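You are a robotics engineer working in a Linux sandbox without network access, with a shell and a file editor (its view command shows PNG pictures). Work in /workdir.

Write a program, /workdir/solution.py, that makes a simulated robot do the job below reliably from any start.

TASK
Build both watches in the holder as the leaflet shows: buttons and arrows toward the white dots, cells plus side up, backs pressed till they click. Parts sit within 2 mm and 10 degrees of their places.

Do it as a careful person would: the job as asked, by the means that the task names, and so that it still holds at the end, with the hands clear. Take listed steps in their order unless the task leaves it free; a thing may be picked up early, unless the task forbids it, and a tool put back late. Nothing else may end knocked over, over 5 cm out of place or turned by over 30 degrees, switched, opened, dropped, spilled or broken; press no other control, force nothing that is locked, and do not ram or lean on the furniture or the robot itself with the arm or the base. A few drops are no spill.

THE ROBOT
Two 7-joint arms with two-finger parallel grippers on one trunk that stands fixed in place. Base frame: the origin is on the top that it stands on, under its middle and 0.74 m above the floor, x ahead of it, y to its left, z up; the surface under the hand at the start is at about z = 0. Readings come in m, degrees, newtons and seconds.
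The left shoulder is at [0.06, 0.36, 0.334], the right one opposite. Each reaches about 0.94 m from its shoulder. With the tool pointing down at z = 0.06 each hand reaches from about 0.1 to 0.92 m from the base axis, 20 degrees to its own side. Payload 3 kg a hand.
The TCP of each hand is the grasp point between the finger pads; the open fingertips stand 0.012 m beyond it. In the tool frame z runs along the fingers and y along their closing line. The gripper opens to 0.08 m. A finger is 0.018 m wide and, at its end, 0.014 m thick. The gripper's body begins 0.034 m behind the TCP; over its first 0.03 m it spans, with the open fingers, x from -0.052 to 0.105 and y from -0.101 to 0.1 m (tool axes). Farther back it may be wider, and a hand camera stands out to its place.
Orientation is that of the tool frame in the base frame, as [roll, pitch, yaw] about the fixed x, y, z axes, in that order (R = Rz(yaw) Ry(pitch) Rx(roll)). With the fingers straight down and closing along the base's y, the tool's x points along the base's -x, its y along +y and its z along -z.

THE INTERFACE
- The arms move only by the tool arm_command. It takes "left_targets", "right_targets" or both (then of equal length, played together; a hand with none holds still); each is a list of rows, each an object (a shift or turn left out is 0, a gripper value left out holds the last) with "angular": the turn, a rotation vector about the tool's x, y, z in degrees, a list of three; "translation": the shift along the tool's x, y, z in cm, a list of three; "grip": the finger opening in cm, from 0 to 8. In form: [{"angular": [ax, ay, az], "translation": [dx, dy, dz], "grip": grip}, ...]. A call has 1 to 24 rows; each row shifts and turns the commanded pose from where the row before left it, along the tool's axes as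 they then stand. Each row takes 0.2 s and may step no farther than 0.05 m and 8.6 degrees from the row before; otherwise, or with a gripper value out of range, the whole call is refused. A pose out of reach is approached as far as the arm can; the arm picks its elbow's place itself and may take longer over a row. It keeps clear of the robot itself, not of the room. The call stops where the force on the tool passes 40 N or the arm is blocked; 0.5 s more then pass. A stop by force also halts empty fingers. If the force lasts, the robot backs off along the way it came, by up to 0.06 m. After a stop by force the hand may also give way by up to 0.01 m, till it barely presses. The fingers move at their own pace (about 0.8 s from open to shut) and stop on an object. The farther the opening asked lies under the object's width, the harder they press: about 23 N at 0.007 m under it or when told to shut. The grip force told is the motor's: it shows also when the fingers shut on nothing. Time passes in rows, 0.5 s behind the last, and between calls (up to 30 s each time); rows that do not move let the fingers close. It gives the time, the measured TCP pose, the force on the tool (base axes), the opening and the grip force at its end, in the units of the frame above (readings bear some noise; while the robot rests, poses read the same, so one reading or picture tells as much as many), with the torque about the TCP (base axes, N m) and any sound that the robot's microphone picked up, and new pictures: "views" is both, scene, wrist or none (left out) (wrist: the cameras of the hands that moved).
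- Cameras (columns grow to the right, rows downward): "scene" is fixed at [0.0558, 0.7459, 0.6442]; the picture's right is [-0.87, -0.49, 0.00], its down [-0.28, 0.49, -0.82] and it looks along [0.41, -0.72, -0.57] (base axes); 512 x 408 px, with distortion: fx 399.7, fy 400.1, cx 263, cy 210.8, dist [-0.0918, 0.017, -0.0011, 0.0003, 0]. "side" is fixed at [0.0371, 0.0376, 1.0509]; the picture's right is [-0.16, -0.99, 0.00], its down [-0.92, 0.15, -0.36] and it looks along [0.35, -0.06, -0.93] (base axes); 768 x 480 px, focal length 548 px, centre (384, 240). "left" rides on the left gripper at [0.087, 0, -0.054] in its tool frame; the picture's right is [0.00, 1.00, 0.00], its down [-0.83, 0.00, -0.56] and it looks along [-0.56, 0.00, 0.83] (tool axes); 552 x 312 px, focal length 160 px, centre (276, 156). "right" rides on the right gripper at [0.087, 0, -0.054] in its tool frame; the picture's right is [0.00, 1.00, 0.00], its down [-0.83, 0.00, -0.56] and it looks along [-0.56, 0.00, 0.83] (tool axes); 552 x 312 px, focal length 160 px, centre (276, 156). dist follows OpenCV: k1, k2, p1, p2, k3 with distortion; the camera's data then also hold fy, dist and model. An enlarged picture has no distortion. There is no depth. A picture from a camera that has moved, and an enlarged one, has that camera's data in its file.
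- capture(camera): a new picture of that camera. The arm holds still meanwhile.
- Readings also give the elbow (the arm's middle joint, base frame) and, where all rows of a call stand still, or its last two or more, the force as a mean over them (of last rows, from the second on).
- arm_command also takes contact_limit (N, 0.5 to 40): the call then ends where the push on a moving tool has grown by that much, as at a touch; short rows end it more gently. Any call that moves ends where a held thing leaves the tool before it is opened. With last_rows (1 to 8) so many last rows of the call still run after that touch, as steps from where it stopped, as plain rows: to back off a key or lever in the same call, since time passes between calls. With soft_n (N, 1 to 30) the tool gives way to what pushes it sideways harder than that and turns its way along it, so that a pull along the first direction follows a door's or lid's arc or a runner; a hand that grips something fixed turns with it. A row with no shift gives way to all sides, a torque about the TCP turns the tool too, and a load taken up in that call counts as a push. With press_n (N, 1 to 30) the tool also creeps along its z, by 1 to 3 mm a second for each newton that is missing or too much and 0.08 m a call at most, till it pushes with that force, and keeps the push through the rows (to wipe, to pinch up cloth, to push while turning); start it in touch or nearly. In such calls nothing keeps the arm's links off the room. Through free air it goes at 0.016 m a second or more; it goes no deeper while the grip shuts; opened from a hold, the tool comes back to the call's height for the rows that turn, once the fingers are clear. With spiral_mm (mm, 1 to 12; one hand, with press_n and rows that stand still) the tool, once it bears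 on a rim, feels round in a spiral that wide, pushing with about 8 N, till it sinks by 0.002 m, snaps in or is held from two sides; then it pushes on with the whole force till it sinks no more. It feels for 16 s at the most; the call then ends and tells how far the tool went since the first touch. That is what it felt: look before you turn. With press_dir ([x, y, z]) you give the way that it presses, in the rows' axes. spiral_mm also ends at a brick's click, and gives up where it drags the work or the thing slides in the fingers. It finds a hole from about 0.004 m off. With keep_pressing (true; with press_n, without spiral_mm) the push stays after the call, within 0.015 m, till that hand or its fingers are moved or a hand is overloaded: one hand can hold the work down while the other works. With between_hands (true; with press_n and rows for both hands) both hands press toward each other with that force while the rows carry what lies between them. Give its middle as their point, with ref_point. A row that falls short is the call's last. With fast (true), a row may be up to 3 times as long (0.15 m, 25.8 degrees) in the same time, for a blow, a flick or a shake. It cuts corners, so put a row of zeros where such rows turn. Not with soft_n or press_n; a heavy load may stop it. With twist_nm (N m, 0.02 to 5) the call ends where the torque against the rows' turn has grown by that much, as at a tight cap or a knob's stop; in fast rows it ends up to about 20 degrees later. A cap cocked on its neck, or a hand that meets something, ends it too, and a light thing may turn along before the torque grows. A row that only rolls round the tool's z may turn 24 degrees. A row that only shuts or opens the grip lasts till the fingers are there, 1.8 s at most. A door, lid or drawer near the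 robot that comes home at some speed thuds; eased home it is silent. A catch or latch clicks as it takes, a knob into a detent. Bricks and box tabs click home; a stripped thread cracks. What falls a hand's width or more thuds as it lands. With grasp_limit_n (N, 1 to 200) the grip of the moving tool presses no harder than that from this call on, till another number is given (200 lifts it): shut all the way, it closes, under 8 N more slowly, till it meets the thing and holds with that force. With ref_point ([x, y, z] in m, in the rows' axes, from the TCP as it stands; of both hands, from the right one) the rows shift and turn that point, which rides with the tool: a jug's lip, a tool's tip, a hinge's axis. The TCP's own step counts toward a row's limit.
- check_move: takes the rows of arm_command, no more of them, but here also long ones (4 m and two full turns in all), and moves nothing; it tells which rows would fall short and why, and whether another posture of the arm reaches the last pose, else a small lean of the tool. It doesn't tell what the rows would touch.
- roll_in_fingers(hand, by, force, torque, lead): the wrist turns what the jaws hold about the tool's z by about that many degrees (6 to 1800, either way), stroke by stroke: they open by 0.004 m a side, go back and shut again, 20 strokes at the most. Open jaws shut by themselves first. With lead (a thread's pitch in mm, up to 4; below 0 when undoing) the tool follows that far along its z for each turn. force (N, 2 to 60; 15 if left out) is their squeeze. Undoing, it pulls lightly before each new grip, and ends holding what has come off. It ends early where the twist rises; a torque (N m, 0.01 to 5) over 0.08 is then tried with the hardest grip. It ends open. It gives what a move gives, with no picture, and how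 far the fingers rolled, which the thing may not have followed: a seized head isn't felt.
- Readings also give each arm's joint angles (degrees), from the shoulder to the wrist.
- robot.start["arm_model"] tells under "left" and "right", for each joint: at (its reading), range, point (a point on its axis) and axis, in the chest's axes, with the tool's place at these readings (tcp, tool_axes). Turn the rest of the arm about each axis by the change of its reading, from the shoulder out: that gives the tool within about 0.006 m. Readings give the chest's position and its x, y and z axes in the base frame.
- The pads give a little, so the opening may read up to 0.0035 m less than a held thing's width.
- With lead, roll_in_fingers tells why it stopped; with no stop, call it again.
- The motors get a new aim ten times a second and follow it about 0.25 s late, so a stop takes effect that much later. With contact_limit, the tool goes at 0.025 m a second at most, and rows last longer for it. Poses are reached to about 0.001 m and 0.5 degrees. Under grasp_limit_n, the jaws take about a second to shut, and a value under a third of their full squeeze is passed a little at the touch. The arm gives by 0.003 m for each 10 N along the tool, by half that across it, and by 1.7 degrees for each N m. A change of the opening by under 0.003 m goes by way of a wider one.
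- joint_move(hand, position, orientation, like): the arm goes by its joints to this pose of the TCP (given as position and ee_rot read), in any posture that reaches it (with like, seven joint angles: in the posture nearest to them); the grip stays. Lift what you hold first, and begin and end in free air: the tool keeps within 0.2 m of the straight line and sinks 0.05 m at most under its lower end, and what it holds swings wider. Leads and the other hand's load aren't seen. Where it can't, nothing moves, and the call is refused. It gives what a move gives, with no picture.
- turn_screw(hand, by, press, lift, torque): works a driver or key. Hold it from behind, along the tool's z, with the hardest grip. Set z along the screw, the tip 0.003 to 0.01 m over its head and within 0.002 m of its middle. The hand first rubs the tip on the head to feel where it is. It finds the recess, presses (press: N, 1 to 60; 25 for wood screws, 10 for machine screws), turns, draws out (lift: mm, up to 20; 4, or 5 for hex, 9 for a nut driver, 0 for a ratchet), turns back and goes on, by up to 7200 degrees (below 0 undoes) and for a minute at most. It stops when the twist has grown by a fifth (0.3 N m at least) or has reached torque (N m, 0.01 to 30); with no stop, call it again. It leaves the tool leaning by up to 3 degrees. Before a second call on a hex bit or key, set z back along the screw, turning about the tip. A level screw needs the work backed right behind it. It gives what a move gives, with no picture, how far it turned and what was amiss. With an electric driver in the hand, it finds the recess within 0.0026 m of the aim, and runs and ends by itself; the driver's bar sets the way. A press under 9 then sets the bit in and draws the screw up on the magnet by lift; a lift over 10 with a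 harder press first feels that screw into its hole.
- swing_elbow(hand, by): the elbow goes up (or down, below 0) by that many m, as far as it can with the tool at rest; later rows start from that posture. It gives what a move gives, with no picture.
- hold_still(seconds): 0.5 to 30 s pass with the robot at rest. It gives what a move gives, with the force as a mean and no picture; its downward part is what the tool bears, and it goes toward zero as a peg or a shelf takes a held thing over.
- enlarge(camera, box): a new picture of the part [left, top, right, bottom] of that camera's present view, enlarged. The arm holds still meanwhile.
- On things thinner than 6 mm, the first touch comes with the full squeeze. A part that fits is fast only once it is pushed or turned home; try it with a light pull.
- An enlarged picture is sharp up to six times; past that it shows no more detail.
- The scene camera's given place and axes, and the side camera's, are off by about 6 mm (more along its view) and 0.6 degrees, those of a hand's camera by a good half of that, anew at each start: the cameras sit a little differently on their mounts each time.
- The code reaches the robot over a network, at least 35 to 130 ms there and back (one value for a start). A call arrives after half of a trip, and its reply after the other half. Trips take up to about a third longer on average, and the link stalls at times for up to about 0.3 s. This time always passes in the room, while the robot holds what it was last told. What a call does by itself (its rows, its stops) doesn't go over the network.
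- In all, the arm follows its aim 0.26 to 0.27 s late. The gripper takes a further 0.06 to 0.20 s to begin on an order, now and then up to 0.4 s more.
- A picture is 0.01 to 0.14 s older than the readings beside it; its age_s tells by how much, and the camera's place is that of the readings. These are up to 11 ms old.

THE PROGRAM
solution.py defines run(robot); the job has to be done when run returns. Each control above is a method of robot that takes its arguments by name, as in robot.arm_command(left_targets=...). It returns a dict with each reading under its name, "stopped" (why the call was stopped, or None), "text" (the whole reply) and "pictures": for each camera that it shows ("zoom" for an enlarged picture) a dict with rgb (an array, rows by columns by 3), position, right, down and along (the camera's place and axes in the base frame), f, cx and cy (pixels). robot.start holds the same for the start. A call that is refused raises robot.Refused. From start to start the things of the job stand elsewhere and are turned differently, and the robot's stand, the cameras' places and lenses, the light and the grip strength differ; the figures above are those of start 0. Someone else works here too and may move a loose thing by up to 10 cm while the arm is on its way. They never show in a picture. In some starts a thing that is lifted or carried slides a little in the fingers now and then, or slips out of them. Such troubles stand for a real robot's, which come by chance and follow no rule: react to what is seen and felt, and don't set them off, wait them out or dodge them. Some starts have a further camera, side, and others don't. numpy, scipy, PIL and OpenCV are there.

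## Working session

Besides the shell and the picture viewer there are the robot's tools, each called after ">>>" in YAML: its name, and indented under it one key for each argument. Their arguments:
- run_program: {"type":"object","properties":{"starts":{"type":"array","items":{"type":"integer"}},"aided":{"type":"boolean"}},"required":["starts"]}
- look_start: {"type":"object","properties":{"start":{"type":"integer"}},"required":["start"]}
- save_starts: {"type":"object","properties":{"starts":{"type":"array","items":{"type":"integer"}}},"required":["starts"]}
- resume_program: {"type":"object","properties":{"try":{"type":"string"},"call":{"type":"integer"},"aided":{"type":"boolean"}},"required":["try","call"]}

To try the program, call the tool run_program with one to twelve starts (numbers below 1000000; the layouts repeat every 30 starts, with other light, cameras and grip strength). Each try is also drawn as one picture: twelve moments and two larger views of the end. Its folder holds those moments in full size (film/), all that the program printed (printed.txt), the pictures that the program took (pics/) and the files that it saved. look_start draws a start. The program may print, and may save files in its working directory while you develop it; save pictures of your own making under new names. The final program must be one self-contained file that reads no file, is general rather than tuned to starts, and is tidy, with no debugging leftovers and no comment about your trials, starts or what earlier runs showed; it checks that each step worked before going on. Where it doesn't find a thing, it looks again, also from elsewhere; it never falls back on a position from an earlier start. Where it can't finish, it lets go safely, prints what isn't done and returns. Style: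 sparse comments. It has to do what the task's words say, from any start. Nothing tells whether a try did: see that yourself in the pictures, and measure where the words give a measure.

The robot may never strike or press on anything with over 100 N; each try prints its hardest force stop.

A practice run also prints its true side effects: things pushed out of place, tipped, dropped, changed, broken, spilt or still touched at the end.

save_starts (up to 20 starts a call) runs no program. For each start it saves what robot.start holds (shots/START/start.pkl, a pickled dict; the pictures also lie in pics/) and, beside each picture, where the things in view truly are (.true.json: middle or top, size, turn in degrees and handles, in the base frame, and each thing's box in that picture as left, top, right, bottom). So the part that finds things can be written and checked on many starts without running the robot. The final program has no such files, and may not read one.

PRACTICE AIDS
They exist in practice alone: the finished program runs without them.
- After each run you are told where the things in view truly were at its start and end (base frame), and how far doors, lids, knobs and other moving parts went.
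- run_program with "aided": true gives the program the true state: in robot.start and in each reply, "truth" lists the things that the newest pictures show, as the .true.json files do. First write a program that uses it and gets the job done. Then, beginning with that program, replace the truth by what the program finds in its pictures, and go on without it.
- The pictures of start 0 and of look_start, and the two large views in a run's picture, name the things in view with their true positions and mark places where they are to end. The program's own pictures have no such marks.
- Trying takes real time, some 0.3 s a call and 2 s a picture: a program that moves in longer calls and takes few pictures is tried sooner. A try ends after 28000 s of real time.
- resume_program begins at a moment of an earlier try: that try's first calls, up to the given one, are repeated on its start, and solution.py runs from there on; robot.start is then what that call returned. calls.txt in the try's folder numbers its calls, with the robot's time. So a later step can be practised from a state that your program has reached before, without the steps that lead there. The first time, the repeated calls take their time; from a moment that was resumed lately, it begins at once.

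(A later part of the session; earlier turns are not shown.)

```bash
cd /workdir && cat dev/src/d_plan.py dev/src/e_job.py
```

```text
# ---------------------------------------------------------------- planning
# A stance is a row of x, y, z, yaw and lean of the tool pointing down.

CRUISE = 0.075
YAWS = np.arange(-300, 301, 5) * DEG
LEANS = np.array([0, 4, -4, 8, -8]) * DEG
BODY = np.array([(x, y, -0.034) for x in np.linspace(-0.052, 0.105, 5) for y in np.linspace(-0.101, 0.101, 5)])
TOO_COSTLY = 12

# Height of the fingertips above a part's foot in the grip, and of its foot above the pad when built in.
TIPS = {SHELL: 10.5 * MM, BOARD: 1.1 * MM, RING: 1.5 * MM, CELL: 1.5 * MM, BACK: 1.9 * MM}
SEAT = {SHELL: 0.0, BOARD: 2 * MM, RING: 6 * MM, CELL: 6 * MM, BACK: 13.7 * MM}


def stances(p, yaw, lean):
    return np.stack(np.broadcast_arrays(*p, yaw, lean), -1)


def stance_pose(stance):
    return down(stance[:3], *stance[3:])


def grasp_pose(model, p, yaw, lean):
    tool = down(p + UP * (TIPS[model] + 5 * MM * abs(np.sin(lean))), yaw, lean)
    return tool @ Pose((0, 0, -TIP))


def margin(hand, leaflet, stance):
    """How far each stance is from the nearest limit: reach, the last joint's range, the leaflet, the robot itself."""
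    p, yaw, lean = stance[:, :3], stance[:, 3], stance[:, 4]
    R = Rotation.from_euler('yz', np.c_[lean + np.pi, yaw]).as_matrix()
    reach = norm((p - 0.21 * R[:, :, 2] - hand.shoulder)[:, :2])
    twist = hand.side * (yaw - hand.bearing(p)) / DEG
    body = p[:, None] + BODY @ R.transpose(0, 2, 1)
    x, y, z = np.moveaxis(leaflet.inv()(body), -1, 0)
    page = np.max([z * LEAFLET_SLOPE - x, abs(y) - LEAFLET_WIDTH / 2 - 0.025, z - LEAFLET_HEIGHT], axis=0)
    other_arm, post = norm(body[..., :2] + hand.shoulder[:2] * [-1, 1]) - 0.085, norm(body[..., :2]) - 0.02
    return np.min([reach - 0.28, 0.8 - reach, (twist + 195) * MM, (105 - twist) * MM,
                   page.min(1), other_arm.min(1), post.min(1)], axis=0)


def route(hand, leaflet, goal):
    """Poses from the hand's stance to another, by way of a point with room to turn where that is needed."""
    start = np.r_[hand.pose.p, hand.yaw, hand.lean]
    height = 2 * CRUISE if max(start[2], goal[2]) > 2 * CRUISE else min(goal[2], CRUISE)
    first, last = (np.r_[end[:2], max(end[2], height), end[3:]] for end in (start, goal))
    middle = (first + last) / 2
    ways = [[first, middle, middle, last]]
    for x in np.arange(0.15, 0.46, 0.05):
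        for y in np.arange(-0.3, 0.31, 0.1):
            ways.append([first, np.r_[x, y, middle[2:]], np.r_[x, y, middle[2:]], last])
            ways.append([first, np.r_[x, y, middle[2], first[3:]], np.r_[x, y, middle[2], last[3:]], last])
    ways = np.array(ways)
    legs = np.diff(ways, axis=1)
    along = ways[:, :-1, None] + legs[:, :, None] * np.linspace(0, 1, 10)[:, None]
    margins = margin(hand, leaflet, along.reshape(-1, 5)).reshape(len(ways), -1)
    shortfall = np.maximum(min(0.01, margins[0, 0], margins[0, -1]) - margins.min(1), 0)
    effort = np.maximum(norm(legs[..., :3]), 0.25 * abs(legs[..., 3])).sum(1) + norm(legs[..., :3]).sum(1)
    way = [start, *ways[(effort + 200 * shortfall).argmin()], goal]
    return [stance_pose(stance) for a, b in zip(way, way[1:]) if norm(b - a) > 1e-6
            for stance in np.linspace(a, b, int(abs(b[3] - a[3]) / (120 * DEG)) + 2)[1:]] or [stance_pose(goal)]


class Planner:
    """Prices the ways of standing over a place; what has failed once is barred."""

    def __init__(self):
        self.table, self.barred = None, []

    def stand_cost(self, hand, p, yaws, lean):
        cost = np.exp(np.minimum(-margin(hand, self.table.leaflet, stances(p, yaws, lean)) / (6 * MM), 20))
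        cost += 0.1 * abs(yaws - hand.bearing(p) / 2) + 0.08 * abs(lean) / DEG
        for who, where, yaw, leaning in self.barred:
            if who is hand and norm((where - p)[:2]) < 0.02 and abs(leaning - lean) < DEG:
                cost += TOO_COSTLY * (abs(yaws - yaw) < 18 * DEG)
        return cost

    def finger_cost(self, part, others, yaws):
        """What the fingers would meet beside the part."""
        x, y = np.meshgrid(np.arange(-10, 11, 2) * MM, part.model.radius + np.arange(6, 22) * MM)
        spots = np.r_[(x + 1j * y).ravel(), (x - 1j * y).ravel()] * np.exp(1j * yaws)[:, None]
        spots = part.pose.p + np.stack([spots.real, spots.imag, 0 * spots.real], -1)
        tips = part.pose.p[2] + TIPS[part.model]
        cost = (8 if tips < RAIL_HEIGHT + MM else 1) * self.table.busy[map_index(spots)].mean(1)
        for other in others:
            if other.pose.p[2] + other.model.height > tips:
                local = abs(other.pose.inv()(spots))
                if other.model is PAD:
                    hit = (local[..., :2] < (0.045, 0.039)).all(-1) if tips < PAD_HEIGHT else norm(local[..., :2] - (0.0184, 0.0206)) < 5 * MM
                else:
                    hit = norm(local[..., :2]) < other.model.radius + (5 if other.model is SHELL else 1) * MM
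                cost += 2 * hit.any(1) + 10 * hit.mean(1)
        if part.model is SHELL:
            cost += 0.5 * np.maximum(34 - np.arcsin(abs(np.cos(yaws - part.pose.yaw))) / DEG, 0)
        return cost

    def place_cost(self, hand, part, target, grip_yaws, lean):
        """For each yaw of the grip, the cheapest cost and yaw of setting the part at the target."""
        yaws = YAWS + (wrap(target.yaw - part.pose.yaw + grip_yaws[0] - YAWS[0]) if part.model.keyed else 0)
        turns = yaws - grip_yaws[:, None]
        cost = self.stand_cost(hand, grasp_pose(part.model, target.p, 0, 0).p, yaws, lean) + 0.15 * abs(turns)
        if part.model.keyed:
            cost[abs(wrap(part.pose.yaw + turns - target.yaw)) > DEG] = np.inf
        return cost.min(1), yaws[cost.argmin(1)]

    def grip(self, hands, part, others, target):
        """The cheapest grip as (cost, hand, yaw, lean); one that can't go straight to the target pays for a regrip."""
        fingers, options = self.finger_cost(part, others, YAWS), []
        for hand in hands:
            for lean in LEANS:
                cost = fingers + self.stand_cost(hand, grasp_pose(part.model, part.pose.p, 0, 0).p, YAWS, lean)
                cost += np.minimum(self.place_cost(hand, part, target, YAWS, lean)[0], TOO_COSTLY) + 0.15 * hand.parked
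                options.append((cost.min(), hand, YAWS[cost.argmin()], lean))
        return min(options, key=lambda option: option[0])

    def stand(self, hands, p, leans=LEANS):
        """The cheapest way to stand at a point, as (cost, hand, yaw, lean)."""
        options = []
        for hand in hands:
            for lean in leans:
                cost = self.stand_cost(hand, p, YAWS, lean) + (0.5 if hand.parked else 0.2 * abs(YAWS - hand.yaw))
                options.append((cost.min(), hand, YAWS[cost.argmin()], lean))
        return min(options, key=lambda option: option[0])

    def free_spot(self, hands, things, near):
        """A bare place on the table with room for either hand."""
        grid = np.stack(np.meshgrid(np.arange(0.15, 0.5, 0.01), np.arange(-0.3, 0.3, 0.01), [0]), -1).reshape(-1, 3)
        room = distance_transform_edt(~self.table.busy)[map_index(grid)] * MM
        for thing in things:
            room = np.minimum(room, norm((grid - thing.pose.p)[:, :2]) - thing.model.radius - 0.02 * (thing.model is PAD))
        free = [margin(hand, self.table.leaflet, stances((grid + UP * 0.02).T, yaw * DEG, 0))
                for hand in hands for yaw in (-60, 0, 60)]
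        return grid[(np.minimum(room, 0.055) + 0.5 * np.minimum(free, 0.01).mean(0) - 0.01 * norm(grid - near)).argmax()]


# ---------------------------------------------------------------- the job

ORDER = (SHELL, BOARD, RING, CELL, BACK)
STATIONS = ((0.32, -0.15), (0.32, 0.27)), ((0.38, 0.06), (0.36, 0.5), (0.24, 0.06), (0.36, -0.42))
CLICKED = 12.7 * MM


class Watch:
    """One of the holder's two places: the pose of its pad, or of the shell on it, and the parts built in."""

    def __init__(self, colour):
        self.colour, self.pose, self.parts, self.clicked = colour, None, [], False

    def screens(self):
        return [(model.solid, self.pose.shifted(UP * SEAT[model])) for model in self.parts]

    def thing(self, model):
        return Thing(model, self.colour, self.pose)


class Job:
    def __init__(self, robot):
        self.hands = [Hand(robot, name) for name in ('left', 'right')]
        self.watches = [Watch('orange'), Watch('teal')]
        self.planner, self.loose, self.hand = Planner(), [], self.hands[0]

    # ---- getting about

    def travel(self, stance, then=None, **options):
        """Takes the working hand to a stance, unless that or the pose to follow is out of its reach."""
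        poses = route(self.hand, self.planner.table.leaflet if self.planner.table else level((0.4, 0, 0)), stance)
        if then and not self.hand.can_reach([*poses, then]):
            self.planner.barred.append((self.hand, then.p, *stance[3:]))
            return False
        self.hand.go(*poses, **options)
        self.hand.lean = stance[4]
        return True

    def park(self):
        if not self.hand.parked:
            self.travel(stances((0.355, 0.566 * self.hand.side, 0.33), 0, 0), grip=OPEN)
            self.hand.parked = True

    def use(self, hand):
        if hand is not self.hand:
            self.park()
            self.hand = hand

    def hover(self, p, **options):
        """Brings whichever hand suits over a point that its TCP is to reach."""
        for _ in range(12):
            _, hand, yaw, lean = self.planner.stand(self.hands, p)
            self.use(hand)
            if self.travel(stances((*p[:2], CRUISE), yaw, lean), down(p, yaw, lean), **options):
                return
        raise Trouble('no hand reaches the holder')

    def obstacles(self):
        return self.loose + [watch.thing(model) for watch in self.watches for model in [PAD, *watch.parts[:1]]]

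    # ---- finding things

    def prepare(self):
        for self.hand in self.hands:
            self.hand.go(down((*self.hand.pose.p[:2], 0.33), 0), down((0.355, 0.566 * self.hand.side, 0.33), 0), grip=OPEN)
            for yaw in (0, 25, -25, 50):
                self.hand.go(down(self.hand.aim.p - self.hand.sag, yaw * DEG * self.hand.side))
                if self.hand.calibrate():
                    break
            self.hand.parked = True

    def survey(self):
        """Looks the table over, from more places if something is missing."""
        things, views = [], []
        for stations in STATIONS:
            stations = sorted(stations, key=lambda xy: abs(xy[1] - self.hand.pose.p[1]))
            for number, xy in enumerate(stations):
                if len(views) >= 2 and not self.missing():
                    return
                if norm(xy - self.hand.shoulder[:2]) > 0.72:
                    if self.hand.holds():
                        continue
                    self.use(next(hand for hand in self.hands if hand is not self.hand))
                self.travel(stances((*xy, 0.33), 0, 20 * DEG))

                def wanted(guess):
                    p = guess.pose.p
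                    away = [norm(p[:2] - place) for place in stations[number:]]
                    return away[0] < min(0.35, *(np.array(away) + 0.03)) and norm(p[:2]) > 0.06
                views.append(scan(self.hand, things, wanted))
                if len(views) >= 2:
                    self.planner.table = Table(views)
                    self.take_stock(things)

    def take_stock(self, things):
        things = [thing for thing in things if self.planner.table.leaflet.inv()(thing.pose.p)[0] < 0
                  or abs(self.planner.table.leaflet.inv()(thing.pose.p)[1]) > LEAFLET_WIDTH / 2]
        found = {}
        for watch in self.watches:
            for thing in things:
                if thing.colour == watch.colour and thing.model is (SHELL if watch.parts else PAD):
                    found[watch] = thing
                    watch.pose = level(thing.pose.p, thing.pose.yaw)
        for watch, other, side in ((*self.watches, 1), (*self.watches[::-1], -1)):
            if watch not in found and other in found:
                watch.pose = other.pose @ Pose((0.09 * side, 0, 0))
        self.loose = [thing for thing in things if thing.model is not PAD and thing not in found.values()]

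    def missing(self):
        if self.watches[0].pose is None:
            return ['holder']
        known = [thing.model for thing in self.loose] + [model for watch in self.watches for model in watch.parts]
        known += [self.hand.load.model] if self.hand.holds() else []
        return [model.name for model in ORDER if known.count(model) < 2]

    def see(self, part, span, turning=False):
        """Updates a loose part's pose from where the hand stands."""
        shot = self.hand.snap(part.model.outline(part.pose, span + 5 * MM))
        pose, share = locate(shot, part.model, part.pose, span, 2 * span, turning, (2 * MM, 3 * DEG))
        if share < 0.65:
            raise Trouble(f'the {part.model.name} is not where it was')
        part.pose = pose

    def see_load(self, watch=None, span=0.0):
        """Updates the pose of what the hand holds, and of the watch that it is meant for, from one picture."""
        hand, load = self.hand, self.hand.load
        if not hand.holds():
            raise Trouble(f'the {load.model.name} has left the fingers')
        part = hand.pose @ load.pose
        base = SHELL if watch and watch.parts else PAD
        shot = hand.snap(np.vstack([load.model.outline(part, 6 * MM), *([base.outline(watch.pose, span + 4 * MM)] if watch else [])]))
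        shot.screens += watch.screens() if watch else []
        part, share = locate(shot, load.model, part, 4 * MM, 5 * MM)
        if share < 0.55:
            raise Trouble(f'the {load.model.name} sits badly in the fingers')
        load.pose = hand.pose.inv() @ part
        if watch:
            shot.screens = [shot.screens[0], (load.model.solid, part), *watch.screens()[1:]]
            self.see_base(shot, watch, base, span)

    def see_base(self, shot, watch, base, span):
        slack = (max(span / 4, 0.4 * MM), 0.5 * DEG + 1.5 * DEG * (span > 2 * MM))
        pose, share = locate(shot, base, watch.pose, span, span, slack=slack)
        if share > 0.6:
            watch.pose = pose
        elif span > 2 * MM:
            raise Trouble('the holder is not where it was')

    def inspect(self, watch, model):
        """The pose of the part in the watch's place, relative to the pad or shell; None if it isn't seen there."""
        shot = self.hand.snap(PAD.outline(watch.pose, 6 * MM))
        part = watch.pose.shifted(UP * SEAT[model])
        fingers = shot.screens
        if model is SHELL:
            part, share = locate(shot, SHELL, part, 4 * MM, 4 * MM, True)
            shot.screens = fingers + [(SHELL.solid, part)] * (share > 0.6)
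            self.see_base(shot, watch, PAD, 3 * MM)
        else:
            shot.screens = fingers + watch.screens()[1:] + [(model.solid, part)]
            self.see_base(shot, watch, SHELL, 5 * MM)
            shot.screens = fingers + watch.screens()
            part, share = locate(shot, model, watch.pose.shifted(UP * SEAT[model]), 2 * MM, 3 * MM, True, (MM, 3 * DEG))
        return watch.pose.inv() @ part if share > 0.6 else None

    # ---- handling

    def fetch(self, part, watch):
        for _ in range(20):
            others = [thing for thing in self.obstacles() if thing is not part]
            _, hand, yaw, lean = self.planner.grip(self.hands, part, others, watch.pose)
            self.use(hand)
            before, grasp = part.pose, grasp_pose(part.model, part.pose.p, yaw, lean)
            if self.travel(stances((*grasp.p[:2], CRUISE), yaw, lean), grasp, grip=2 * part.model.radius + 10 * MM):
                self.see(part, 8 * MM, True)
                if abs(wrap(part.pose.yaw - before.yaw)) < 8 * DEG or not part.model.keyed:
                    if self.pick(part, yaw, lean):
                        return
                    self.planner.barred += [(h, grasp.p, yaw + k * np.pi, leaning)
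                                            for h in self.hands for k in range(-3, 4) for leaning in LEANS]
        raise Trouble(f'no grip on the {part.model.name} works')

    def pick(self, part, yaw, lean):
        hand, model = self.hand, part.model
        hand.go(grasp_pose(model, part.pose.p, yaw, lean).shifted(UP * (model.height - TIPS[model] + 4 * MM)), step=0.02)
        self.see(part, 2 * MM)
        grasp = grasp_pose(model, part.pose.p, yaw, lean)
        if not hand.lower(grasp, 1.2 * MM, 0.6 * MM) and hand.pose.p[2] > grasp.p[2] + 0.7 * MM:
            hand.rise(CRUISE)
            return False
        hand.load = Thing(model, part.colour, hand.pose.inv() @ part.pose)
        self.loose.remove(part)
        hand.grip(0)
        hand.rise(CRUISE, step=0.015)
        self.see_load()
        return True

    def deliver(self, watch):
        """Builds the held part in; if this grip won't do for that, sets it aside to be taken anew."""
        hand, load = self.hand, self.hand.load
        for _ in range(6):
            part = Thing(load.model, load.colour, hand.pose @ load.pose)
            cost, yaw = np.ravel(self.planner.place_cost(hand, part, watch.pose, np.array([hand.yaw]), hand.lean))
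            if cost > TOO_COSTLY or part.pose.tilt > 7 * DEG:
                break
            goal = self.release_pose(watch, yaw)
            if self.travel(stances((*goal.p[:2], CRUISE), yaw, hand.lean), goal, step=0.03):
                return self.put(watch, yaw)
        self.set_aside(watch.pose.p)

    def release_pose(self, watch, yaw):
        """The tool's pose with the held part over its seat, as low as the fingers allow."""
        load, lean = self.hand.load, self.hand.lean
        if load.model.keyed:
            yaw += wrap(watch.pose.yaw - (down((0, 0, 0), yaw, lean) @ load.pose).yaw)
        tool = down((0, 0, 0), yaw, lean)
        foot = tool(load.pose.p)
        height = SEAT[load.model] + 0.3 * MM
        if load.model is not SHELL:
            height = max(height, SHELL.height + 0.7 * MM + foot[2] + TIP + 9 * MM * abs(np.sin(lean)))
        return tool.shifted(watch.pose.p + UP * height - foot)

    def put(self, watch, yaw):
        hand, model = self.hand, self.hand.load.model
        self.see_load(watch, 7 * MM)
        hand.go(self.release_pose(watch, yaw).shifted(UP * (11 if model is SHELL else 5) * MM), step=0.015)
        self.see_load(watch, 2 * MM)
        for attempt in range(5):
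            goal = self.release_pose(watch, yaw)
            hand.lower(goal, 0.45 * MM, 0.6 * MM)
            self.see_load(watch, MM)
            goal = self.release_pose(watch, yaw)
            miss, twist = goal.p - hand.pose.p, norm(rotvec(goal.R.T @ hand.pose.R))
            if norm(miss[:2]) < (0.6 + 0.1 * attempt) * MM and miss[2] > -1.5 * MM and twist < 1.5 * DEG:
                break
            hand.go(goal.shifted(UP * 4 * MM))
        else:
            raise Trouble(f'the {model.name} does not go in')
        self.release()
        self.confirm(watch, model)

    def release(self):
        self.hand.grip(2 * self.hand.load.model.radius + 7 * MM)
        self.hand.load = None
        self.hand.rise(CRUISE, step=0.015)

    def set_aside(self, near):
        hand, load = self.hand, self.hand.load
        for _ in range(6):
            spot = self.planner.free_spot(self.hands, self.obstacles(), near)
            p = grasp_pose(load.model, spot, 0, 0).p
            _, _, yaw, lean = self.planner.stand([hand], p, [hand.lean])
            if self.travel(stances((*p[:2], CRUISE), yaw, lean), down(p, yaw, lean), step=0.03):
                break
        hand.go(down(p + UP * 0.018, hand.yaw, lean), step=0.015)
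        hand.move(down(p - UP * 4 * MM, hand.yaw, lean), step=1.5 * MM, contact_limit=3)
        part = Thing(load.model, load.colour, hand.pose @ load.pose)
        part.pose = level(part.pose.p, part.pose.yaw)
        self.release()
        self.loose.append(part)
        self.see(part, 8 * MM, True)

    def confirm(self, watch, model):
        seen = self.inspect(watch, model)
        if not seated(model, seen):
            raise Trouble(f'the {model.name} of the {watch.colour} watch is not seated')
        if model is SHELL:
            watch.pose = watch.pose @ seen
        watch.parts.append(model)

    def press(self, watch):
        """Presses the back with the shut fingertips, harder step by step, till it clicks."""
        crown = SEAT[BACK] + BACK.height + TIP
        self.hover(watch.pose.p + UP * crown, grip=0.05)
        hand, clicks = self.hand, self.hand.clicks
        back = self.inspect(watch, BACK)
        if back is None:
            raise Trouble(f'the back of the {watch.colour} watch is gone')
        above = down(watch.pose(back.p) + UP * (BACK.height + 3 * MM), hand.yaw, hand.lean) @ Pose((0, 0, -TIP))
        hand.go(above.shifted(UP * 0.01), step=0.015, grip=0)
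        hand.lower(above, 0.8 * MM, MM)
        hand.move(above.shifted(-UP * 7 * MM), step=MM, contact_limit=3)
        for force in (11, 15, 20, 26):
            hand.command([STILL] * 6, press_n=force, press_dir=(-UP @ hand.pose.R).tolist())
            if hand.clicks > clicks:
                break
        hand.aim = hand.pose
        hand.rise(CRUISE, step=0.015)
        hand.grip(0.05)
        back = self.inspect(watch, BACK)
        watch.clicked = seated(BACK, back) and (hand.clicks > clicks or back.p[2] < CLICKED + 0.4 * MM)
        if not watch.clicked:
            raise Trouble(f'the back of the {watch.colour} watch has not clicked')

    # ---- the leaflet's steps

    def advance(self, model):
        """Takes one part of this kind a step nearer to its place."""
        waiting = [watch for watch in self.watches if model not in watch.parts]
        if not self.hand.holds():
            pairs = [(part, watch) for part in self.loose for watch in waiting
                     if part.model is model and part.colour in (None, watch.colour)]
            if not pairs:
                raise Trouble(f'a {model.name} is missing')
            part, self.target = min(pairs, key=lambda pair: norm(pair[0].pose.p - pair[1].pose.p))
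            self.fetch(part, self.target)
        self.deliver(self.target)

    def recover(self):
        hand = self.hand
        hand.rise(CRUISE, step=0.015)
        if not hand.holds():
            hand.load = None
            hand.grip(OPEN)
        self.survey()

    def work(self):
        self.prepare()
        self.survey()
        if self.watches[0].pose is None:
            raise Trouble('the holder is nowhere to be seen')
        patience = 8
        for model in ORDER:
            while True:
                try:
                    unpressed = [watch for watch in self.watches if BACK in watch.parts and not watch.clicked]
                    if unpressed and not self.hand.holds():
                        self.press(unpressed[0])
                    elif any(model not in watch.parts for watch in self.watches):
                        self.advance(model)
                    else:
                        break
                except Trouble as trouble:
                    patience -= 1
                    if not patience:
                        raise
                    print(f'Looking again: {trouble}.')
                    self.recover()


def seated(model, offset):
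    return (offset is not None and norm(offset.p[:2]) < 1.8 * MM and offset.tilt < 3.5 * DEG
            and -2 * MM < offset.p[2] - SEAT[model] < 1.3 * MM and (not model.keyed or abs(offset.yaw) < 7 * DEG))


def run(robot):
    job = Job(robot)
    try:
        job.work()
        print('Both watches are built.')
    except Trouble as trouble:
        print(f'Not done: {trouble}.')
    job.park()
```

```bash
cd /workdir && cat dev/shim.py dev/build.py dev/lv.py dev/t5.py && ls runs/013_start3 && grep -v 'scan<' runs/013_start3/trace.txt | cut -c1-200 | head -70
```

```text
# ---- debug shim
import pickle as _pk, sys as _sys, time as _time, traceback as _tb
np.set_printoptions(precision=1, suppress=True, linewidth=200)
LOG, _TR, _SPY = [], open('trace.txt', 'w'), []
def show(p): return 'None' if p is None else f'{p.p*1000} y{p.yaw/DEG:.1f} t{p.R[:2,2]/DEG}'
def _callers(k=2, n=4):
    f = _sys._getframe(k); names = []
    while f and len(names) < n:
        if f.f_code.co_name not in ('snap', 'go', 'wrapped', 'locate', '<genexpr>', 'command', 'call'): names.append(f.f_code.co_name)
        f = f.f_back
    return names
def note(*a): print(f'{_SPY[0].t:6.1f} c{_SPY[0].n}', *a, file=_TR, flush=True)
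_enlarge = Hand.enlarge
def _logged_enlarge(self, box):
    shot = _enlarge(self, box); shot.index = len(LOG)
    LOG.append(dict(hand=self.name, jpg=cv2.imencode('.png', np.uint8(shot.rgb)[..., ::-1])[1], f=shot.f, centre=shot.centre, tool=(self.pose.p, self.pose.R),
                    mount=(self.mount.p, self.mount.R), width=self.width, by=_callers(), t=self.robot.t, call=self.robot.n, truth=self.robot.last.get('truth'), fits=[]))
    return shot
Hand.enlarge = _logged_enlarge
_locate = locate
def locate(shot, model, pose, *a, **k):
    out, share = _locate(shot, model, pose, *a, **k)
    if hasattr(shot, 'index'):
        LOG[shot.index]['fits'].append((model.name.upper(), (pose.p, pose.R), (out.p, out.R), share))
        note(f'  #{shot.index}', '<'.join(_callers(2, 2)), model.name, show(out), f'{share:.2f}', 'moved', (out.p - pose.p) * 1000)
    return out, share
_move = Hand.move
def _logged_move(self, *poses, **k):
    ok = _move(self, *poses, **k)
    note('  move', self.name[0], '<'.join(_callers(2, 2)), ok, self.pose.p * 1000, f'y{self.yaw/DEG:.0f} err', (self.pose.p - poses[-1].p) * 1000, 'sag', self.sag * 1000,
         f'w{self.width*1000:.1f} F', self.force, *(['q', np.rint(self.joints / DEG).astype(int)] if _callers(2, 1) == ['travel'] else []))
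    return ok
Hand.move = _logged_move
def _trace(cls, name, fmt):
    f = getattr(cls, name)
    def wrapped(self, *a, **k):
        r = f(self, *a, **k); note(name.upper(), fmt(self, r, *a)); return r
    setattr(cls, name, wrapped)
_trace(Planner, 'grip', lambda s, r, hands, part, *a: f'{part.model.name} {part.colour} {show(part.pose)} cost {r[0]:.1f} {r[1].name} yaw {r[2]/DEG:.0f} lean {r[3]/DEG:.0f}')
_trace(Job, 'inspect', lambda s, r, w, m: f'{w.colour} {m.name} {show(r)} seated {seated(m, r)}')
_trace(Job, 'survey', lambda s, r: f'missing {s.missing()} leaflet {show(s.planner.table.leaflet)} ' + ' '.join(f'{t.model.name}{np.rint(t.pose.p*1000).astype(int)}' for t in s.loose))
_trace(Job, 'set_aside', lambda s, r, *a: '')
_trace(Hand, 'calibrate', lambda s, r: f'{s.name} {r} {s.mount.p*1000}')
class _Spy:
    def __init__(self, robot):
        self._r = robot; self.last = {}; self.n = 0; self.start = dict(robot.start); self.t = self.start.get('t', 0); _SPY.append(self)
        if 'left' not in self.start['pictures']:
            self.start['pictures'] = {n: dict(rgb=np.zeros((312, 552, 3)), f=160.5, cx=276., cy=156.) for n in ('left', 'right')}
    def __getattr__(self, k):
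        a = getattr(self._r, k)
        if not callable(a) or k == 'Refused': return a
        def call(**kw):
            r = a(**kw); self.last = r; self.n += 1; self.t = r.get('t') or self.t
            if r.get('stopped'): note('STOPPED', r['stopped'])
            if r.get('heard'): note('HEARD', r['heard'])
            if 'short' in r['text']: note('SHORT', [l for l in r['text'].split('\n') if 'short' in l])
            if 'press_n' in kw: note('PRESS', kw['press_n'], [np.array(r[f'{h}_{q}']) * s for h in ('left', 'right') if h + '_targets' in kw for q, s in (('position', 1000), ('force', 1))])
            return r
        return call
_print = print
def print(*a, **k):
    if 'file' not in k: note('PRINT', *a)
    _print(*a, **k)
_run = run
def run(robot):
    t0 = _time.time(); spy = _Spy(robot)
    try: _run(spy)
    finally:
        _pk.dump(LOG, open('log.pkl', 'wb'))
        print('sim', spy.t, 'real', round(_time.time() - t0), 'cpu', round(_time.process_time()), 'calls', spy.n, 'pictures', len(LOG))
"""python dev/build.py [final | exp/NAME.py]"""
import sys,glob
arg=sys.argv[1] if len(sys.argv)>1 else ''
src=''.join(open(f).read() for f in sorted(glob.glob('/workdir/dev/src/*.py')))
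if arg!='final':
    if arg: src+='\n\n'+open('/workdir/dev/'+arg).read()
    src+='\n\n'+open('/workdir/dev/shim.py').read()
open('/workdir/solution.py','w').write(src)
compile(src,'solution.py','exec')
print('built',len(src.splitlines()),'lines')
"""python dev/lv.py RUN cols scale idx...  : overlays of logged pictures"""
exec(''.join(open(f).read() for f in sorted(__import__('glob').glob('/workdir/dev/src/*.py'))))
import sys,pickle,glob
np.set_printoptions(precision=2, suppress=True, linewidth=170)
def show(p): return f'{p.p*1000} yaw {p.yaw/DEG:.2f} tilt {p.R[:2,2]/DEG}'
def loadlog(run): return pickle.load(open((glob.glob(f"/workdir/runs/{run}/log.pkl") or glob.glob(f"/workdir/runs/{run}*/log.pkl"))[0],"rb"))
def shot_of(l):
    rgb=cv2.imdecode(l['jpg'],1)[...,::-1]; T=Pose(*l['tool'])
    return Shot(dict(rgb=rgb,f=l['f'],cx=l['centre'][0]+.5,cy=l['centre'][1]+.5),T@Pose(*l['mount']),[(finger_solid(l['width']),T)])
def overlay(shot,items,k=2,text=''):
    im=cv2.resize(shot.rgb,None,fx=k,fy=k,interpolation=cv2.INTER_CUBIC if k>=1 else cv2.INTER_AREA).clip(0,255).astype(np.uint8)
    for model,pose in items:
        P,n=shot.edges(model,pose)
        for q in shot.project(pose(P)): cv2.circle(im,tuple(np.rint(((q+.5)*k-.5)*16).astype(int)),12,(255,0,255),-1,cv2.LINE_AA,4)
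    cv2.putText(im,text,(4,16),0,.5,(255,255,0),1,cv2.LINE_AA)
    return im
def save(ims,n,fn='/workdir/view/a.png'):
    ims=[np.uint8(np.clip(i,0,255)) for i in ims]
    while len(ims)%n: ims.append(np.zeros_like(ims[0]))
    cv2.imwrite(fn,np.vstack([np.hstack(ims[i:i+n]) for i in range(0,len(ims),n)])[...,::-1])
if __name__=='__main__' and len(sys.argv)>3:
    L=loadlog(sys.argv[1]); idx=[]
    for a in sys.argv[4:]: idx+=list(range(int(a.split('-')[0]),int(a.split('-')[-1])+1))
    ims=[]
    for i in idx:
        if i>=len(L): break
        l=L[i]; last={f[0]:f for f in l['fits'] if f[0]}
        ims.append(overlay(shot_of(l),[(globals()[f[0]],Pose(*f[2])) for f in last.values()],float(sys.argv[3]),f"{i} {l['hand'][0]} t{l['t']} {[b for b in l['by'] if b not in('look',)][:2]} "+' '.join(f'{f[3]:.2f}' for f in last.values())))
    save(ims,int(sys.argv[2]))
import sys,time; sys.path.insert(0,'dev')
from lv import *
STARTS=[0,1,2,7,9,10,13,14,20,22,26,27]
K=dict(shell=SHELL,board=BOARD,ring=RING,cell=CELL,cover=BACK); rng=np.random.default_rng(0)
from collections import defaultdict
D=defaultdict(list)
for st in STARTS:
    for l in loadlog(f'012_start{st}'):
        t=l.get('thing')
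        if not t: continue
        M=K[t['name'].split()[-1]]; s=shot_of(l)
        T=level((*t['centre'][:2],t['foot_top_z'][0]),t['yaw']*DEG); T=T@Pose(({SHELL:-1.3e-3,BOARD:1.15e-3}.get(M,0),0,0))
        ray=unit(T.p-s.camera.p); g=level(T.p+ray/ray[2]*rng.uniform(-1,1)*float(sys.argv[1])*MM+np.r_[rng.normal(0,.001,2),0]); t0=time.time()
        q,sh=locate(s,M,g,.008,.016,True,(.006,2*DEG)); e=(q.p-T.p)*1e3; dy=wrap(q.yaw-T.yaw)/DEG if M.keyed else 0
        D[M.name].append([*e,dy,q.tilt/DEG,sh,time.time()-t0])
        if abs(dy)>4 or sh<.6 or norm(e)>13: print(st,t['name'],e,round(dy),sh)
for n,v in D.items(): v=np.array(v); print(n,len(v),'mean',v.mean(0),'sd',v.std(0),'min share',v[:,5].min())
calls.txt
film
film.png
log.pkl
pics
printed.txt
solution.py
trace.txt
   3.6 c1   move l prepare<work True [352.7 565.4 330.2] y0 err [-2.3 -0.6  0.2] sag [ 1.8  0.5 -0.2] w79.9 F [0.2 0.3 0.1]
   4.9 c2   move l prepare<work True [352.9 565.2 330.3] y0 err [-0.3 -0.3  0.1] sag [ 1.9  0.6 -0.2] w79.9 F [-0.1 -0.4 -0.4]
   4.9 c3 CALIBRATE left True [ 84.9  -0.  -57.1]
   8.2 c4   move r prepare<work True [ 354.5 -567.4  329.9] y0 err [-0.5 -1.4 -0.1] sag [0.2 0.6 0. ] w79.8 F [-0.6 -1.4  0.5]
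   9.5 c5   move r prepare<work True [ 354.6 -567.4  330. ] y0 err [-0.2 -0.8  0. ] sag [0.3 0.9 0. ] w79.8 F [0.8 0.3 0.5]
   9.5 c6 CALIBRATE right True [ 84.1  -0.4 -50.6]
  13.4 c7   move r travel<survey True [ 319.4 -149.   329.9] y0 err [-0.6  1.  -0.1] sag [0.5 0.5 0.1] w79.8 F [ 0.4  0.5 -0.4] q [ 11 -29  20 144  18  82  22]
  22.2 c22   move r travel<survey True [320.9 270.  330.2] y0 err [0.9 0.  0.2] sag [ 0.2  0.5 -0. ] w79.8 F [-0.3  0.1  0.6] q [37 35 36 75 -1 83 69]
  22.2 c30 SURVEY missing [] leaflet [523.4  38.7   0. ] y7.5 t[0. 0.] ring[ 339 -219   12] ring[ 339 -151   13] board[ 405 -219   12] board[ 405 -151   12] cell[ 277 -220    5] cell[ 278 -150    2] b
  22.2 c30 GRIP shell teal [276.7 395.8  -0.7] y62.1 t[0.1 0.2] cost 1.2 right yaw 190 lean 0
  34.3 c33   move r travel<fetch True [276.6 395.4  75.2] y190 err [-0.1 -0.4  0.2] sag [ 0.2  0.7 -0.1] w56.0 F [ 0.5  0.  -0.3] q [  53   74   45   51  -46   69 -101]
  34.3 c34   #24 see<fetch shell [277.7 395.3  -0.3] y62.2 t[-0.1 -0.3] 0.92 moved [ 1.  -0.5  0.4]
  37.0 c35   move r pick<fetch True [277.  395.7  30.1] y190 err [-0.7  0.4  0.4] sag [ 0.5  0.5 -0.3] w56.0 F [-0.1  1.2 -0.9]
  37.0 c36   #25 see<pick shell [277.7 395.3  -0.1] y62.2 t[-0.1 -0.2] 0.97 moved [0.1 0.  0.3]
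  39.2 c37   move r lower<pick True [277.3 395.5  22.5] y190 err [-0.4  0.2  0.1] sag [ 0.7  0.4 -0.3] w56.0 F [0.  0.  0.6]
  42.8 c39   move r rise<pick True [276.6 394.7  74.5] y190 err [-0.7 -0.8 -0.5] sag [ 0.9  0.7 -0.1] w44.3 F [-0.8  0.6 -0.1]
  42.8 c40   #26 see_load<pick shell [276.8 394.7  51.8] y62.3 t[-0.1 -0. ] 0.96 moved [-0.2  0.2 -0.1]
  49.7 c43   move r travel<deliver True [384.8  60.8  75.4] y17 err [-0.2  0.2  0.4] sag [ 1.   0.6 -0.3] w44.3 F [-0.2  0.3  0.4] q [ 25  26  25 130 -24  29  52]
  49.7 c44   #27 see_load<put shell [384.6  60.7  52.7] y-110.9 t[0.2 0.2] 0.90 moved [ 0.   0.  -0.1]
  49.7 c44   #27 see_base<see_load pad [384.3  59.2  18.2] y-111.1 t[-0.4 -0.3] 0.95 moved [-0.5 -1.4  1.9]
  51.8 c45 STOPPED stopped in row 4 (right hand): the held thing left the tool; the commanded pose is now the measured one
  51.8 c45   move r put<deliver False [383.9  59.   52. ] y17 err [-0.5 -0.2 -0.2] sag [ 1.   0.6 -0.3] w0.1 F [-0.2 -0.4  0.4]
  51.8 c45 PRINT Looking again: the right hand did not get through: stopped in row 4 (right hand): the held thing left the tool; the commanded pose is now the measured one.
  53.2 c46   move r rise<recover True [384.6  59.1  74.6] y17 err [ 0.7  0.1 -0.4] sag [ 0.7  0.6 -0.1] w0.1 F [0.3 0.  0.4]
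  58.0 c48   move r travel<survey True [ 320.4 -149.8  329.7] y-0 err [ 0.4  0.2 -0.3] sag [0.6 0.5 0. ] w80.1 F [-0.1 -0.4 -0.3] q [ 10 -29  20 144  19  82  21]
  67.3 c63   move r travel<survey True [321.  270.9 330.4] y0 err [1.  0.9 0.4] sag [ 0.2  0.2 -0.1] w80.1 F [ 0.6  0.4 -0.3] q [37 36 36 75 -2 83 70]
  67.3 c71 SURVEY missing [] leaflet [522.6  38.1   0. ] y7.0 t[0. 0.] ring[ 339 -219   13] ring[ 339 -151   14] board[ 405 -219   13] board[ 405 -151   13] cell[ 278 -220    5] cell[ 278 -150    2] b
  67.3 c71 GRIP shell teal [387.9  40.8   8.5] y-106.0 t[-0.9  1.8] cost 0.5 right yaw 40 lean 0
  75.4 c73   move r travel<fetch True [387.6  40.5  75. ] y40 err [-0.3 -0.3  0. ] sag [ 0.3  0.3 -0.1] w55.9 F [-0.7  0.   0. ] q [ 20  25  28 132 -26  27  29]
  75.4 c74   #50 see<fetch shell [380.3  42.2  21.2] y74.7 t[-1.1  1.6] 0.42 moved [-7.6  1.4 12.7]
  75.4 c74 PRINT Looking again: the shell is not where it was.
  77.6 c75   move r rise<recover True [387.6  40.5  75. ] y40 err [0. 0. 0.] sag [ 0.3  0.3 -0.1] w55.9 F [-0.2  0.8 -0.8]
  82.1 c77   move r travel<survey True [ 321.1 -149.3  329.6] y0 err [ 1.1  0.7 -0.4] sag [-0.2  0.   0. ] w80.0 F [0.5 0.2 0.7] q [  4 -30  26 144  21  84  19]
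  90.9 c91   move r travel<survey True [319.4 268.7 329. ] y0 err [-0.6 -1.3 -1. ] sag [0.3 1.  0.8] w80.0 F [0.  0.1 0.3] q [34 37 42 76 -5 82 71]
  90.9 c99 SURVEY missing [] leaflet [520.4  38.3   0. ] y7.5 t[0. 0.] ring[ 339 -219   13] ring[ 339 -151   13] board[ 405 -219   12] board[ 405 -151   13] cell[ 277 -220    5] cell[ 278 -150    4] b
  90.9 c99 GRIP shell teal [385.4  44.6  16.7] y69.3 t[-0.5  2.6] cost 1.1 right yaw 15 lean 0
  98.8 c101   move r travel<fetch True [384.8  44.5  74.8] y15 err [-0.6 -0.1 -0.2] sag [0.6 1.1 0.9] w56.1 F [-0.4 -0.1  0.9] q [ 19  26  30 132 -27  28  55]
  98.8 c102   #72 see<fetch shell [397.2  50.    9. ] y-103.7 t[-1.9  2.6] 0.44 moved [11.8  5.4 -7.7]
  98.8 c102 PRINT Looking again: the shell is not where it was.
 101.0 c103   move r rise<recover True [384.8  45.   74.7] y15 err [ 0.   0.5 -0.3] sag [0.6 0.9 1. ] w56.1 F [-0.2  0.2  1.2]
 105.3 c105   move r travel<survey True [ 320.5 -149.4  330.3] y-0 err [0.5 0.6 0.3] sag [0.4 0.6 0.9] w79.9 F [ 0.  -0.1 -0.2] q [  3 -31  27 144  22  84  18]
 115.0 c122   move r travel<survey True [319.4 270.5 331.1] y-0 err [-0.6  0.5  1.1] sag [0.6 0.4 0.5] w79.9 F [ 0.7 -0.1 -0.6] q [32 38 44 75 -6 83 72]
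 115.0 c130 SURVEY missing [] leaflet [520.4  38.3   0. ] y7.5 t[0. 0.] ring[ 339 -218   13] ring[ 339 -151   13] board[ 405 -219   12] board[ 405 -151   12] cell[ 277 -220    5] cell[ 277 -150    4] 
 115.0 c130 GRIP shell teal [385.8  43.8  16. ] y69.7 t[-1.   2.8] cost 1.1 right yaw 15 lean 0
 122.7 c132   move r travel<fetch True [386.7  42.8  76. ] y15 err [ 0.9 -1.   1. ] sag [-0.2  1.2 -0.3] w56.0 F [ 0.  -0.3 -0.2] q [ 16  26  32 132 -29  28  56]
 122.7 c133   #97 see<fetch shell [396.3  51.6   5.4] y78.4 t[-1.7  3.2] 0.40 moved [ 10.5   7.8 -10.6]
 122.7 c133 PRINT Looking again: the shell is not where it was.
 125.0 c134   move r rise<recover True [386.8  42.8  76. ] y15 err [0.1 0.  0. ] sag [-0.2  1.2 -0.3] w56.0 F [-0.9  0.   0.4]
 129.5 c136   move r travel<survey True [ 319.5 -148.8  329.8] y0 err [-0.5  1.2 -0.2] sag [ 0.   0.8 -0.3] w80.1 F [-0.1  0.6 -0.8] q [  1 -31  29 144  22  84  17]
 138.9 c152   move r travel<survey True [318.7 270.4 329.2] y0 err [-1.3  0.4 -0.8] sag [1.  0.4 0.4] w80.1 F [-0.3  0.4 -0.9] q [31 39 46 75 -8 83 73]
 138.9 c160 SURVEY missing [] leaflet [520.4  38.3   0. ] y7.5 t[0. 0.] ring[ 339 -219   12] ring[ 339 -151   13] board[ 406 -219   12] board[ 405 -151   13] cell[ 278 -220    5] cell[ 278 -150    4] 
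 138.9 c160 GRIP shell teal [386.   42.3  10.8] y69.5 t[0.5 0.7] cost 1.2 right yaw 45 lean 0
 147.3 c162   move r travel<fetch True [387.3  42.9  76.4] y45 err [1.3 0.6 1.4] sag [ 0.  -0.1 -0.7] w55.9 F [-1.3  0.6 -0.4] q [ 10  28  37 131 -35  30  30]
 147.3 c163   #121 see<fetch shell [382.6  43.   20.8] y-173.1 t[-0.2 -1. ] 0.34 moved [-3.4  0.7 10. ]
 147.3 c163 PRINT Looking again: the shell is not where it was.
 149.4 c164   move r rise<recover True [387.3  42.9  76.4] y45 err [0. 0. 0.] sag [ 0.  -0.1 -0.7] w55.9 F [-0.3  0.6 -0.1]
 153.9 c166   move r travel<survey True [ 319.2 -149.2  328.6] y0 err [-0.8  0.8 -1.4] sag [ 0.7 -0.7  0.4] w79.8 F [-0.1  0.9 -0.3] q [ -8 -34  36 143  26  86  13]
 163.4 c182   move r travel<survey True [320.2 268.9 331.2] y0 err [ 0.2 -1.1  1.2] sag [ 0.5  0.2 -0.6] w79.8 F [-0.4 -0.4  0. ] q [ 27  41  52  75 -12  83  75]
 163.4 c190 SURVEY missing [] leaflet [521.4  38.4   0. ] y7.5 t[0. 0.] ring[ 339 -218   13] ring[ 339 -150   13] board[ 405 -219   13] board[ 405 -151   13] cell[ 278 -220    5] cell[ 278 -150    2] 
 163.4 c190 GRIP shell teal [387.   41.6   9.2] y69.4 t[0.5 0.6] cost 1.2 right yaw 40 lean 0
 171.8 c192   move r travel<fetch True [387.1  41.8  74.4] y40 err [ 0.1  0.2 -0.6] sag [ 0.5  0.1 -0.3] w56.1 F [ 0.2  0.  -0.2] q [  2  32  45 131 -43  33  40]
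 171.8 c193   #145 see<fetch shell [382.6  43.1  20.2] y66.0 t[-0.1 -0.1] 0.35 moved [-4.4  1.5 11. ]
 171.8 c193 PRINT Looking again: the shell is not where it was.
 174.1 c194   move r rise<recover True [387.2  41.9  74.5] y40 err [ 0.1  0.1 -0.5] sag [ 0.5  0.1 -0.1] w56.1 F [-0.4 -0.6  0.2]
 178.8 c196   move r travel<survey True [ 319.9 -150.5  330. ] y-0 err [-0.1 -0.5  0. ] sag [ 0.5  0.3 -0.1] w79.9 F [-0.5  0.6 -0.3] q [-16 -38  43 143  30  89   9]
 188.1 c211   move r travel<survey True [320.  269.2 330.6] y-0 err [ 0.  -0.8  0.6] sag [ 0.5  0.6 -0.4] w79.9 F [ 0.1  0.  -0.5] q [-81 -44 122  72  51  97  44]
 188.1 c220 SURVEY missing [] leaflet [520.4  38.3   0. ] y7.5 t[0. 0.] ring[ 339 -218   13] ring[ 339 -151   14] board[ 405 -219   12] board[ 405 -151   13] cell[ 278 -221    0] cell[ 278 -150    5] 
 188.1 c220 GRIP shell teal [386.6  42.   12.7] y170.8 t[-1.3  2.9] cost 0.5 right yaw -15 lean 0
 196.7 c222   move r travel<fetch True [386.3  41.3  75.5] y-15 err [-0.3 -0.7  0.5] sag [ 0.6  0.9 -0.6] w56.0 F [-0.1  0.5  0.2] q [-66 -44 120 129  60  44  26]
 196.7 c223   #169 see<fetch shell [391.1  45.3  13.1] y70.9 t[-1.8  4.5] 0.40 moved [4.4 3.3 0.4]
```

```bash
cd /workdir && sed -i 's/patience = 8/patience = 3/' dev/src/e_job.py && python dev/build.py
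```

```text
built 1140 lines
```

>>> run_program:
  starts: [0,4,5]
  aided: true

```text
start 0: the program ran to its end; ended at 427 s after 358 calls; force stops 0; side effects: none; picture: runs/014_start0/film.png
truly, at the start (base frame, m): twin case holder middle [0.314, 0.032, 0.013], turned 43.0 degrees; teal watch shell middle [0.386, 0.271, 0.011], turned -81.0 degrees; green display board middle [0.411, -0.147, 0.014], turned -67.0 degrees; white spacer ring middle [0.345, -0.146, 0.015], turned -92.0 degrees; coin cell middle [0.283, -0.144, 0.015], turned -92.0 degrees; orange watch shell middle [0.317, 0.356, 0.007], turned -90.0 degrees; green display board middle [0.41, -0.215, 0.014], turned -112.0 degrees; white spacer ring middle [0.343, -0.214, 0.015], turned -92.0 degrees; coin cell middle [0.281, -0.212, 0.015], turned -52.0 degrees; steel back cover middle [0.387, 0.204, 0.015], turned -89.0 degrees; steel back cover middle [0.291, 0.203, 0.015], turned -89.0 degrees; watch leaflet middle [0.622, -0.09, 0.133], turned -94.0 degrees
truly, at the end (base frame, m): twin case holder middle [0.314, 0.032, 0.013], turned 43.0 degrees; teal watch shell middle [0.281, 0.002, 0.025], turned 43.0 degrees; green display board middle [0.279, 0.001, 0.022], turned 42.0 degrees; white spacer ring middle [0.28, 0.001, 0.026], turned -92.0 degrees; coin cell middle [0.279, 0.002, 0.026], turned -94.0 degrees; orange watch shell middle [0.348, 0.064, 0.025], turned 44.0 degrees; green display board middle [0.346, 0.062, 0.022], turned 44.0 degrees; white spacer ring middle [0.347, 0.063, 0.026], turned -91.0 degrees; coin cell middle [0.347, 0.063, 0.026], turned -52.0 degrees; steel back cover middle [0.347, 0.063, 0.033], turned -89.0 degrees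; steel back cover middle [0.28, 0.001, 0.033], turned -89.0 degrees
Looking again: the back of the teal watch is not seated.
Both watches are built.
sim 426.8 real 454 cpu 45 calls 358 pictures 123

start 4: the program ran to its end; ended at 373 s after 324 calls; force stops 0; side effects: none; picture: runs/014_start4/film.png
truly, at the start (base frame, m): twin case holder middle [0.223, 0.082, 0.013], turned 14.0 degrees; teal watch shell middle [0.394, 0.101, 0.007], turned -18.0 degrees; green display board middle [0.356, -0.05, 0.014], turned -65.0 degrees; white spacer ring middle [0.29, -0.051, 0.015], turned -90.0 degrees; coin cell middle [0.228, -0.051, 0.015], turned -90.0 degrees; orange watch shell middle [0.124, 0.19, 0.007], turned 52.0 degrees; green display board middle [0.356, -0.118, 0.014], turned -110.0 degrees; white spacer ring middle [0.29, -0.119, 0.015], turned -90.0 degrees; coin cell middle [0.228, -0.119, 0.015], turned -50.0 degrees; steel back cover middle [0.34, 0.32, 0.015], turned -87.0 degrees; steel back cover middle [0.244, 0.315, 0.015], turned -87.0 degrees; watch leaflet middle [0.57, 0.052, 0.133], turned -92.0 degrees; case tray middle [0.291, 0.353, 0.006], turned -87.0 degrees; movement tray middle [0.29, -0.085, 0.006], turned -90.0 degrees
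truly, at the end (base frame, m): twin case holder middle [0.223, 0.082, 0.013], turned 14.0 degrees; teal watch shell middle [0.181, 0.071, 0.025], turned 14.0 degrees; green display board middle [0.267, 0.093, 0.022], turned 15.0 degrees; white spacer ring middle [0.268, 0.093, 0.026], turned -90.0 degrees; coin cell middle [0.179, 0.071, 0.026], turned -75.0 degrees; orange watch shell middle [0.269, 0.094, 0.025], turned 15.0 degrees; green display board middle [0.178, 0.07, 0.022], turned 16.0 degrees; white spacer ring middle [0.179, 0.071, 0.026], turned -76.0 degrees; coin cell middle [0.268, 0.093, 0.026], turned -50.0 degrees; steel back cover middle [0.34, 0.32, 0.015], turned -87.0 degrees; steel back cover middle [0.268, 0.093, 0.033], turned -87.0 degrees; case tray middle [0.291, 0.353, 0.006], turned -87.0 degrees
Looking again: the right hand did not get through: stopped in row 5 (right hand): the held thing left the tool; the commanded pose is now the measured one.
Looking again: the cell is not where it was.
Not done: the back of the orange watch has not clicked.
sim 372.9 real 422 cpu 48 calls 324 pictures 137

start 5: the program ran to its end; ended at 398 s after 334 calls; force stops 0; side effects: none; picture: runs/014_start5/film.png
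truly, at the start (base frame, m): twin case holder middle [0.271, -0.006, 0.013], turned 5.0 degrees; teal watch shell middle [0.41, 0.431, 0.007], turned -10.0 degrees; green display board middle [0.402, -0.141, 0.014], turned -65.0 degrees; white spacer ring middle [0.336, -0.143, 0.015], turned -90.0 degrees; coin cell middle [0.274, -0.144, 0.015], turned -90.0 degrees; orange watch shell middle [0.289, 0.391, 0.007], turned 115.0 degrees; green display board middle [0.403, -0.209, 0.014], turned -110.0 degrees; white spacer ring middle [0.337, -0.211, 0.015], turned -90.0 degrees; coin cell middle [0.275, -0.212, 0.015], turned -50.0 degrees; steel back cover middle [0.388, 0.209, 0.015], turned -90.0 degrees; steel back cover middle [0.292, 0.209, 0.015], turned -90.0 degrees; watch leaflet middle [0.651, 0.064, 0.133], turned -93.0 degrees; movement tray middle [0.337, -0.177, 0.006], turned -90.0 degrees; case tray middle [0.34, 0.245, 0.006], turned -90.0 degrees
truly, at the end (base frame, m): twin case holder middle [0.271, -0.006, 0.013], turned 5.0 degrees; teal watch shell middle [0.227, -0.01, 0.025], turned 5.0 degrees; green display board middle [0.315, -0.002, 0.022], turned 5.0 degrees; white spacer ring middle [0.317, -0.002, 0.026], turned -95.0 degrees; coin cell middle [0.225, -0.01, 0.026], turned -89.0 degrees; orange watch shell middle [0.318, -0.002, 0.025], turned 5.0 degrees; green display board middle [0.225, -0.009, 0.022], turned 5.0 degrees; white spacer ring middle [0.225, -0.01, 0.026], turned -89.0 degrees; coin cell middle [0.317, -0.002, 0.026], turned -54.0 degrees; steel back cover middle [0.388, 0.209, 0.015], turned -90.0 degrees; steel back cover middle [0.317, -0.002, 0.033], turned -90.0 degrees
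Looking again: the holder is not where it was.
Looking again: the back of the orange watch has not clicked.
Not done: the right hand did not get through: out of reach.
sim 398.2 real 435 cpu 44 calls 334 pictures 121
```

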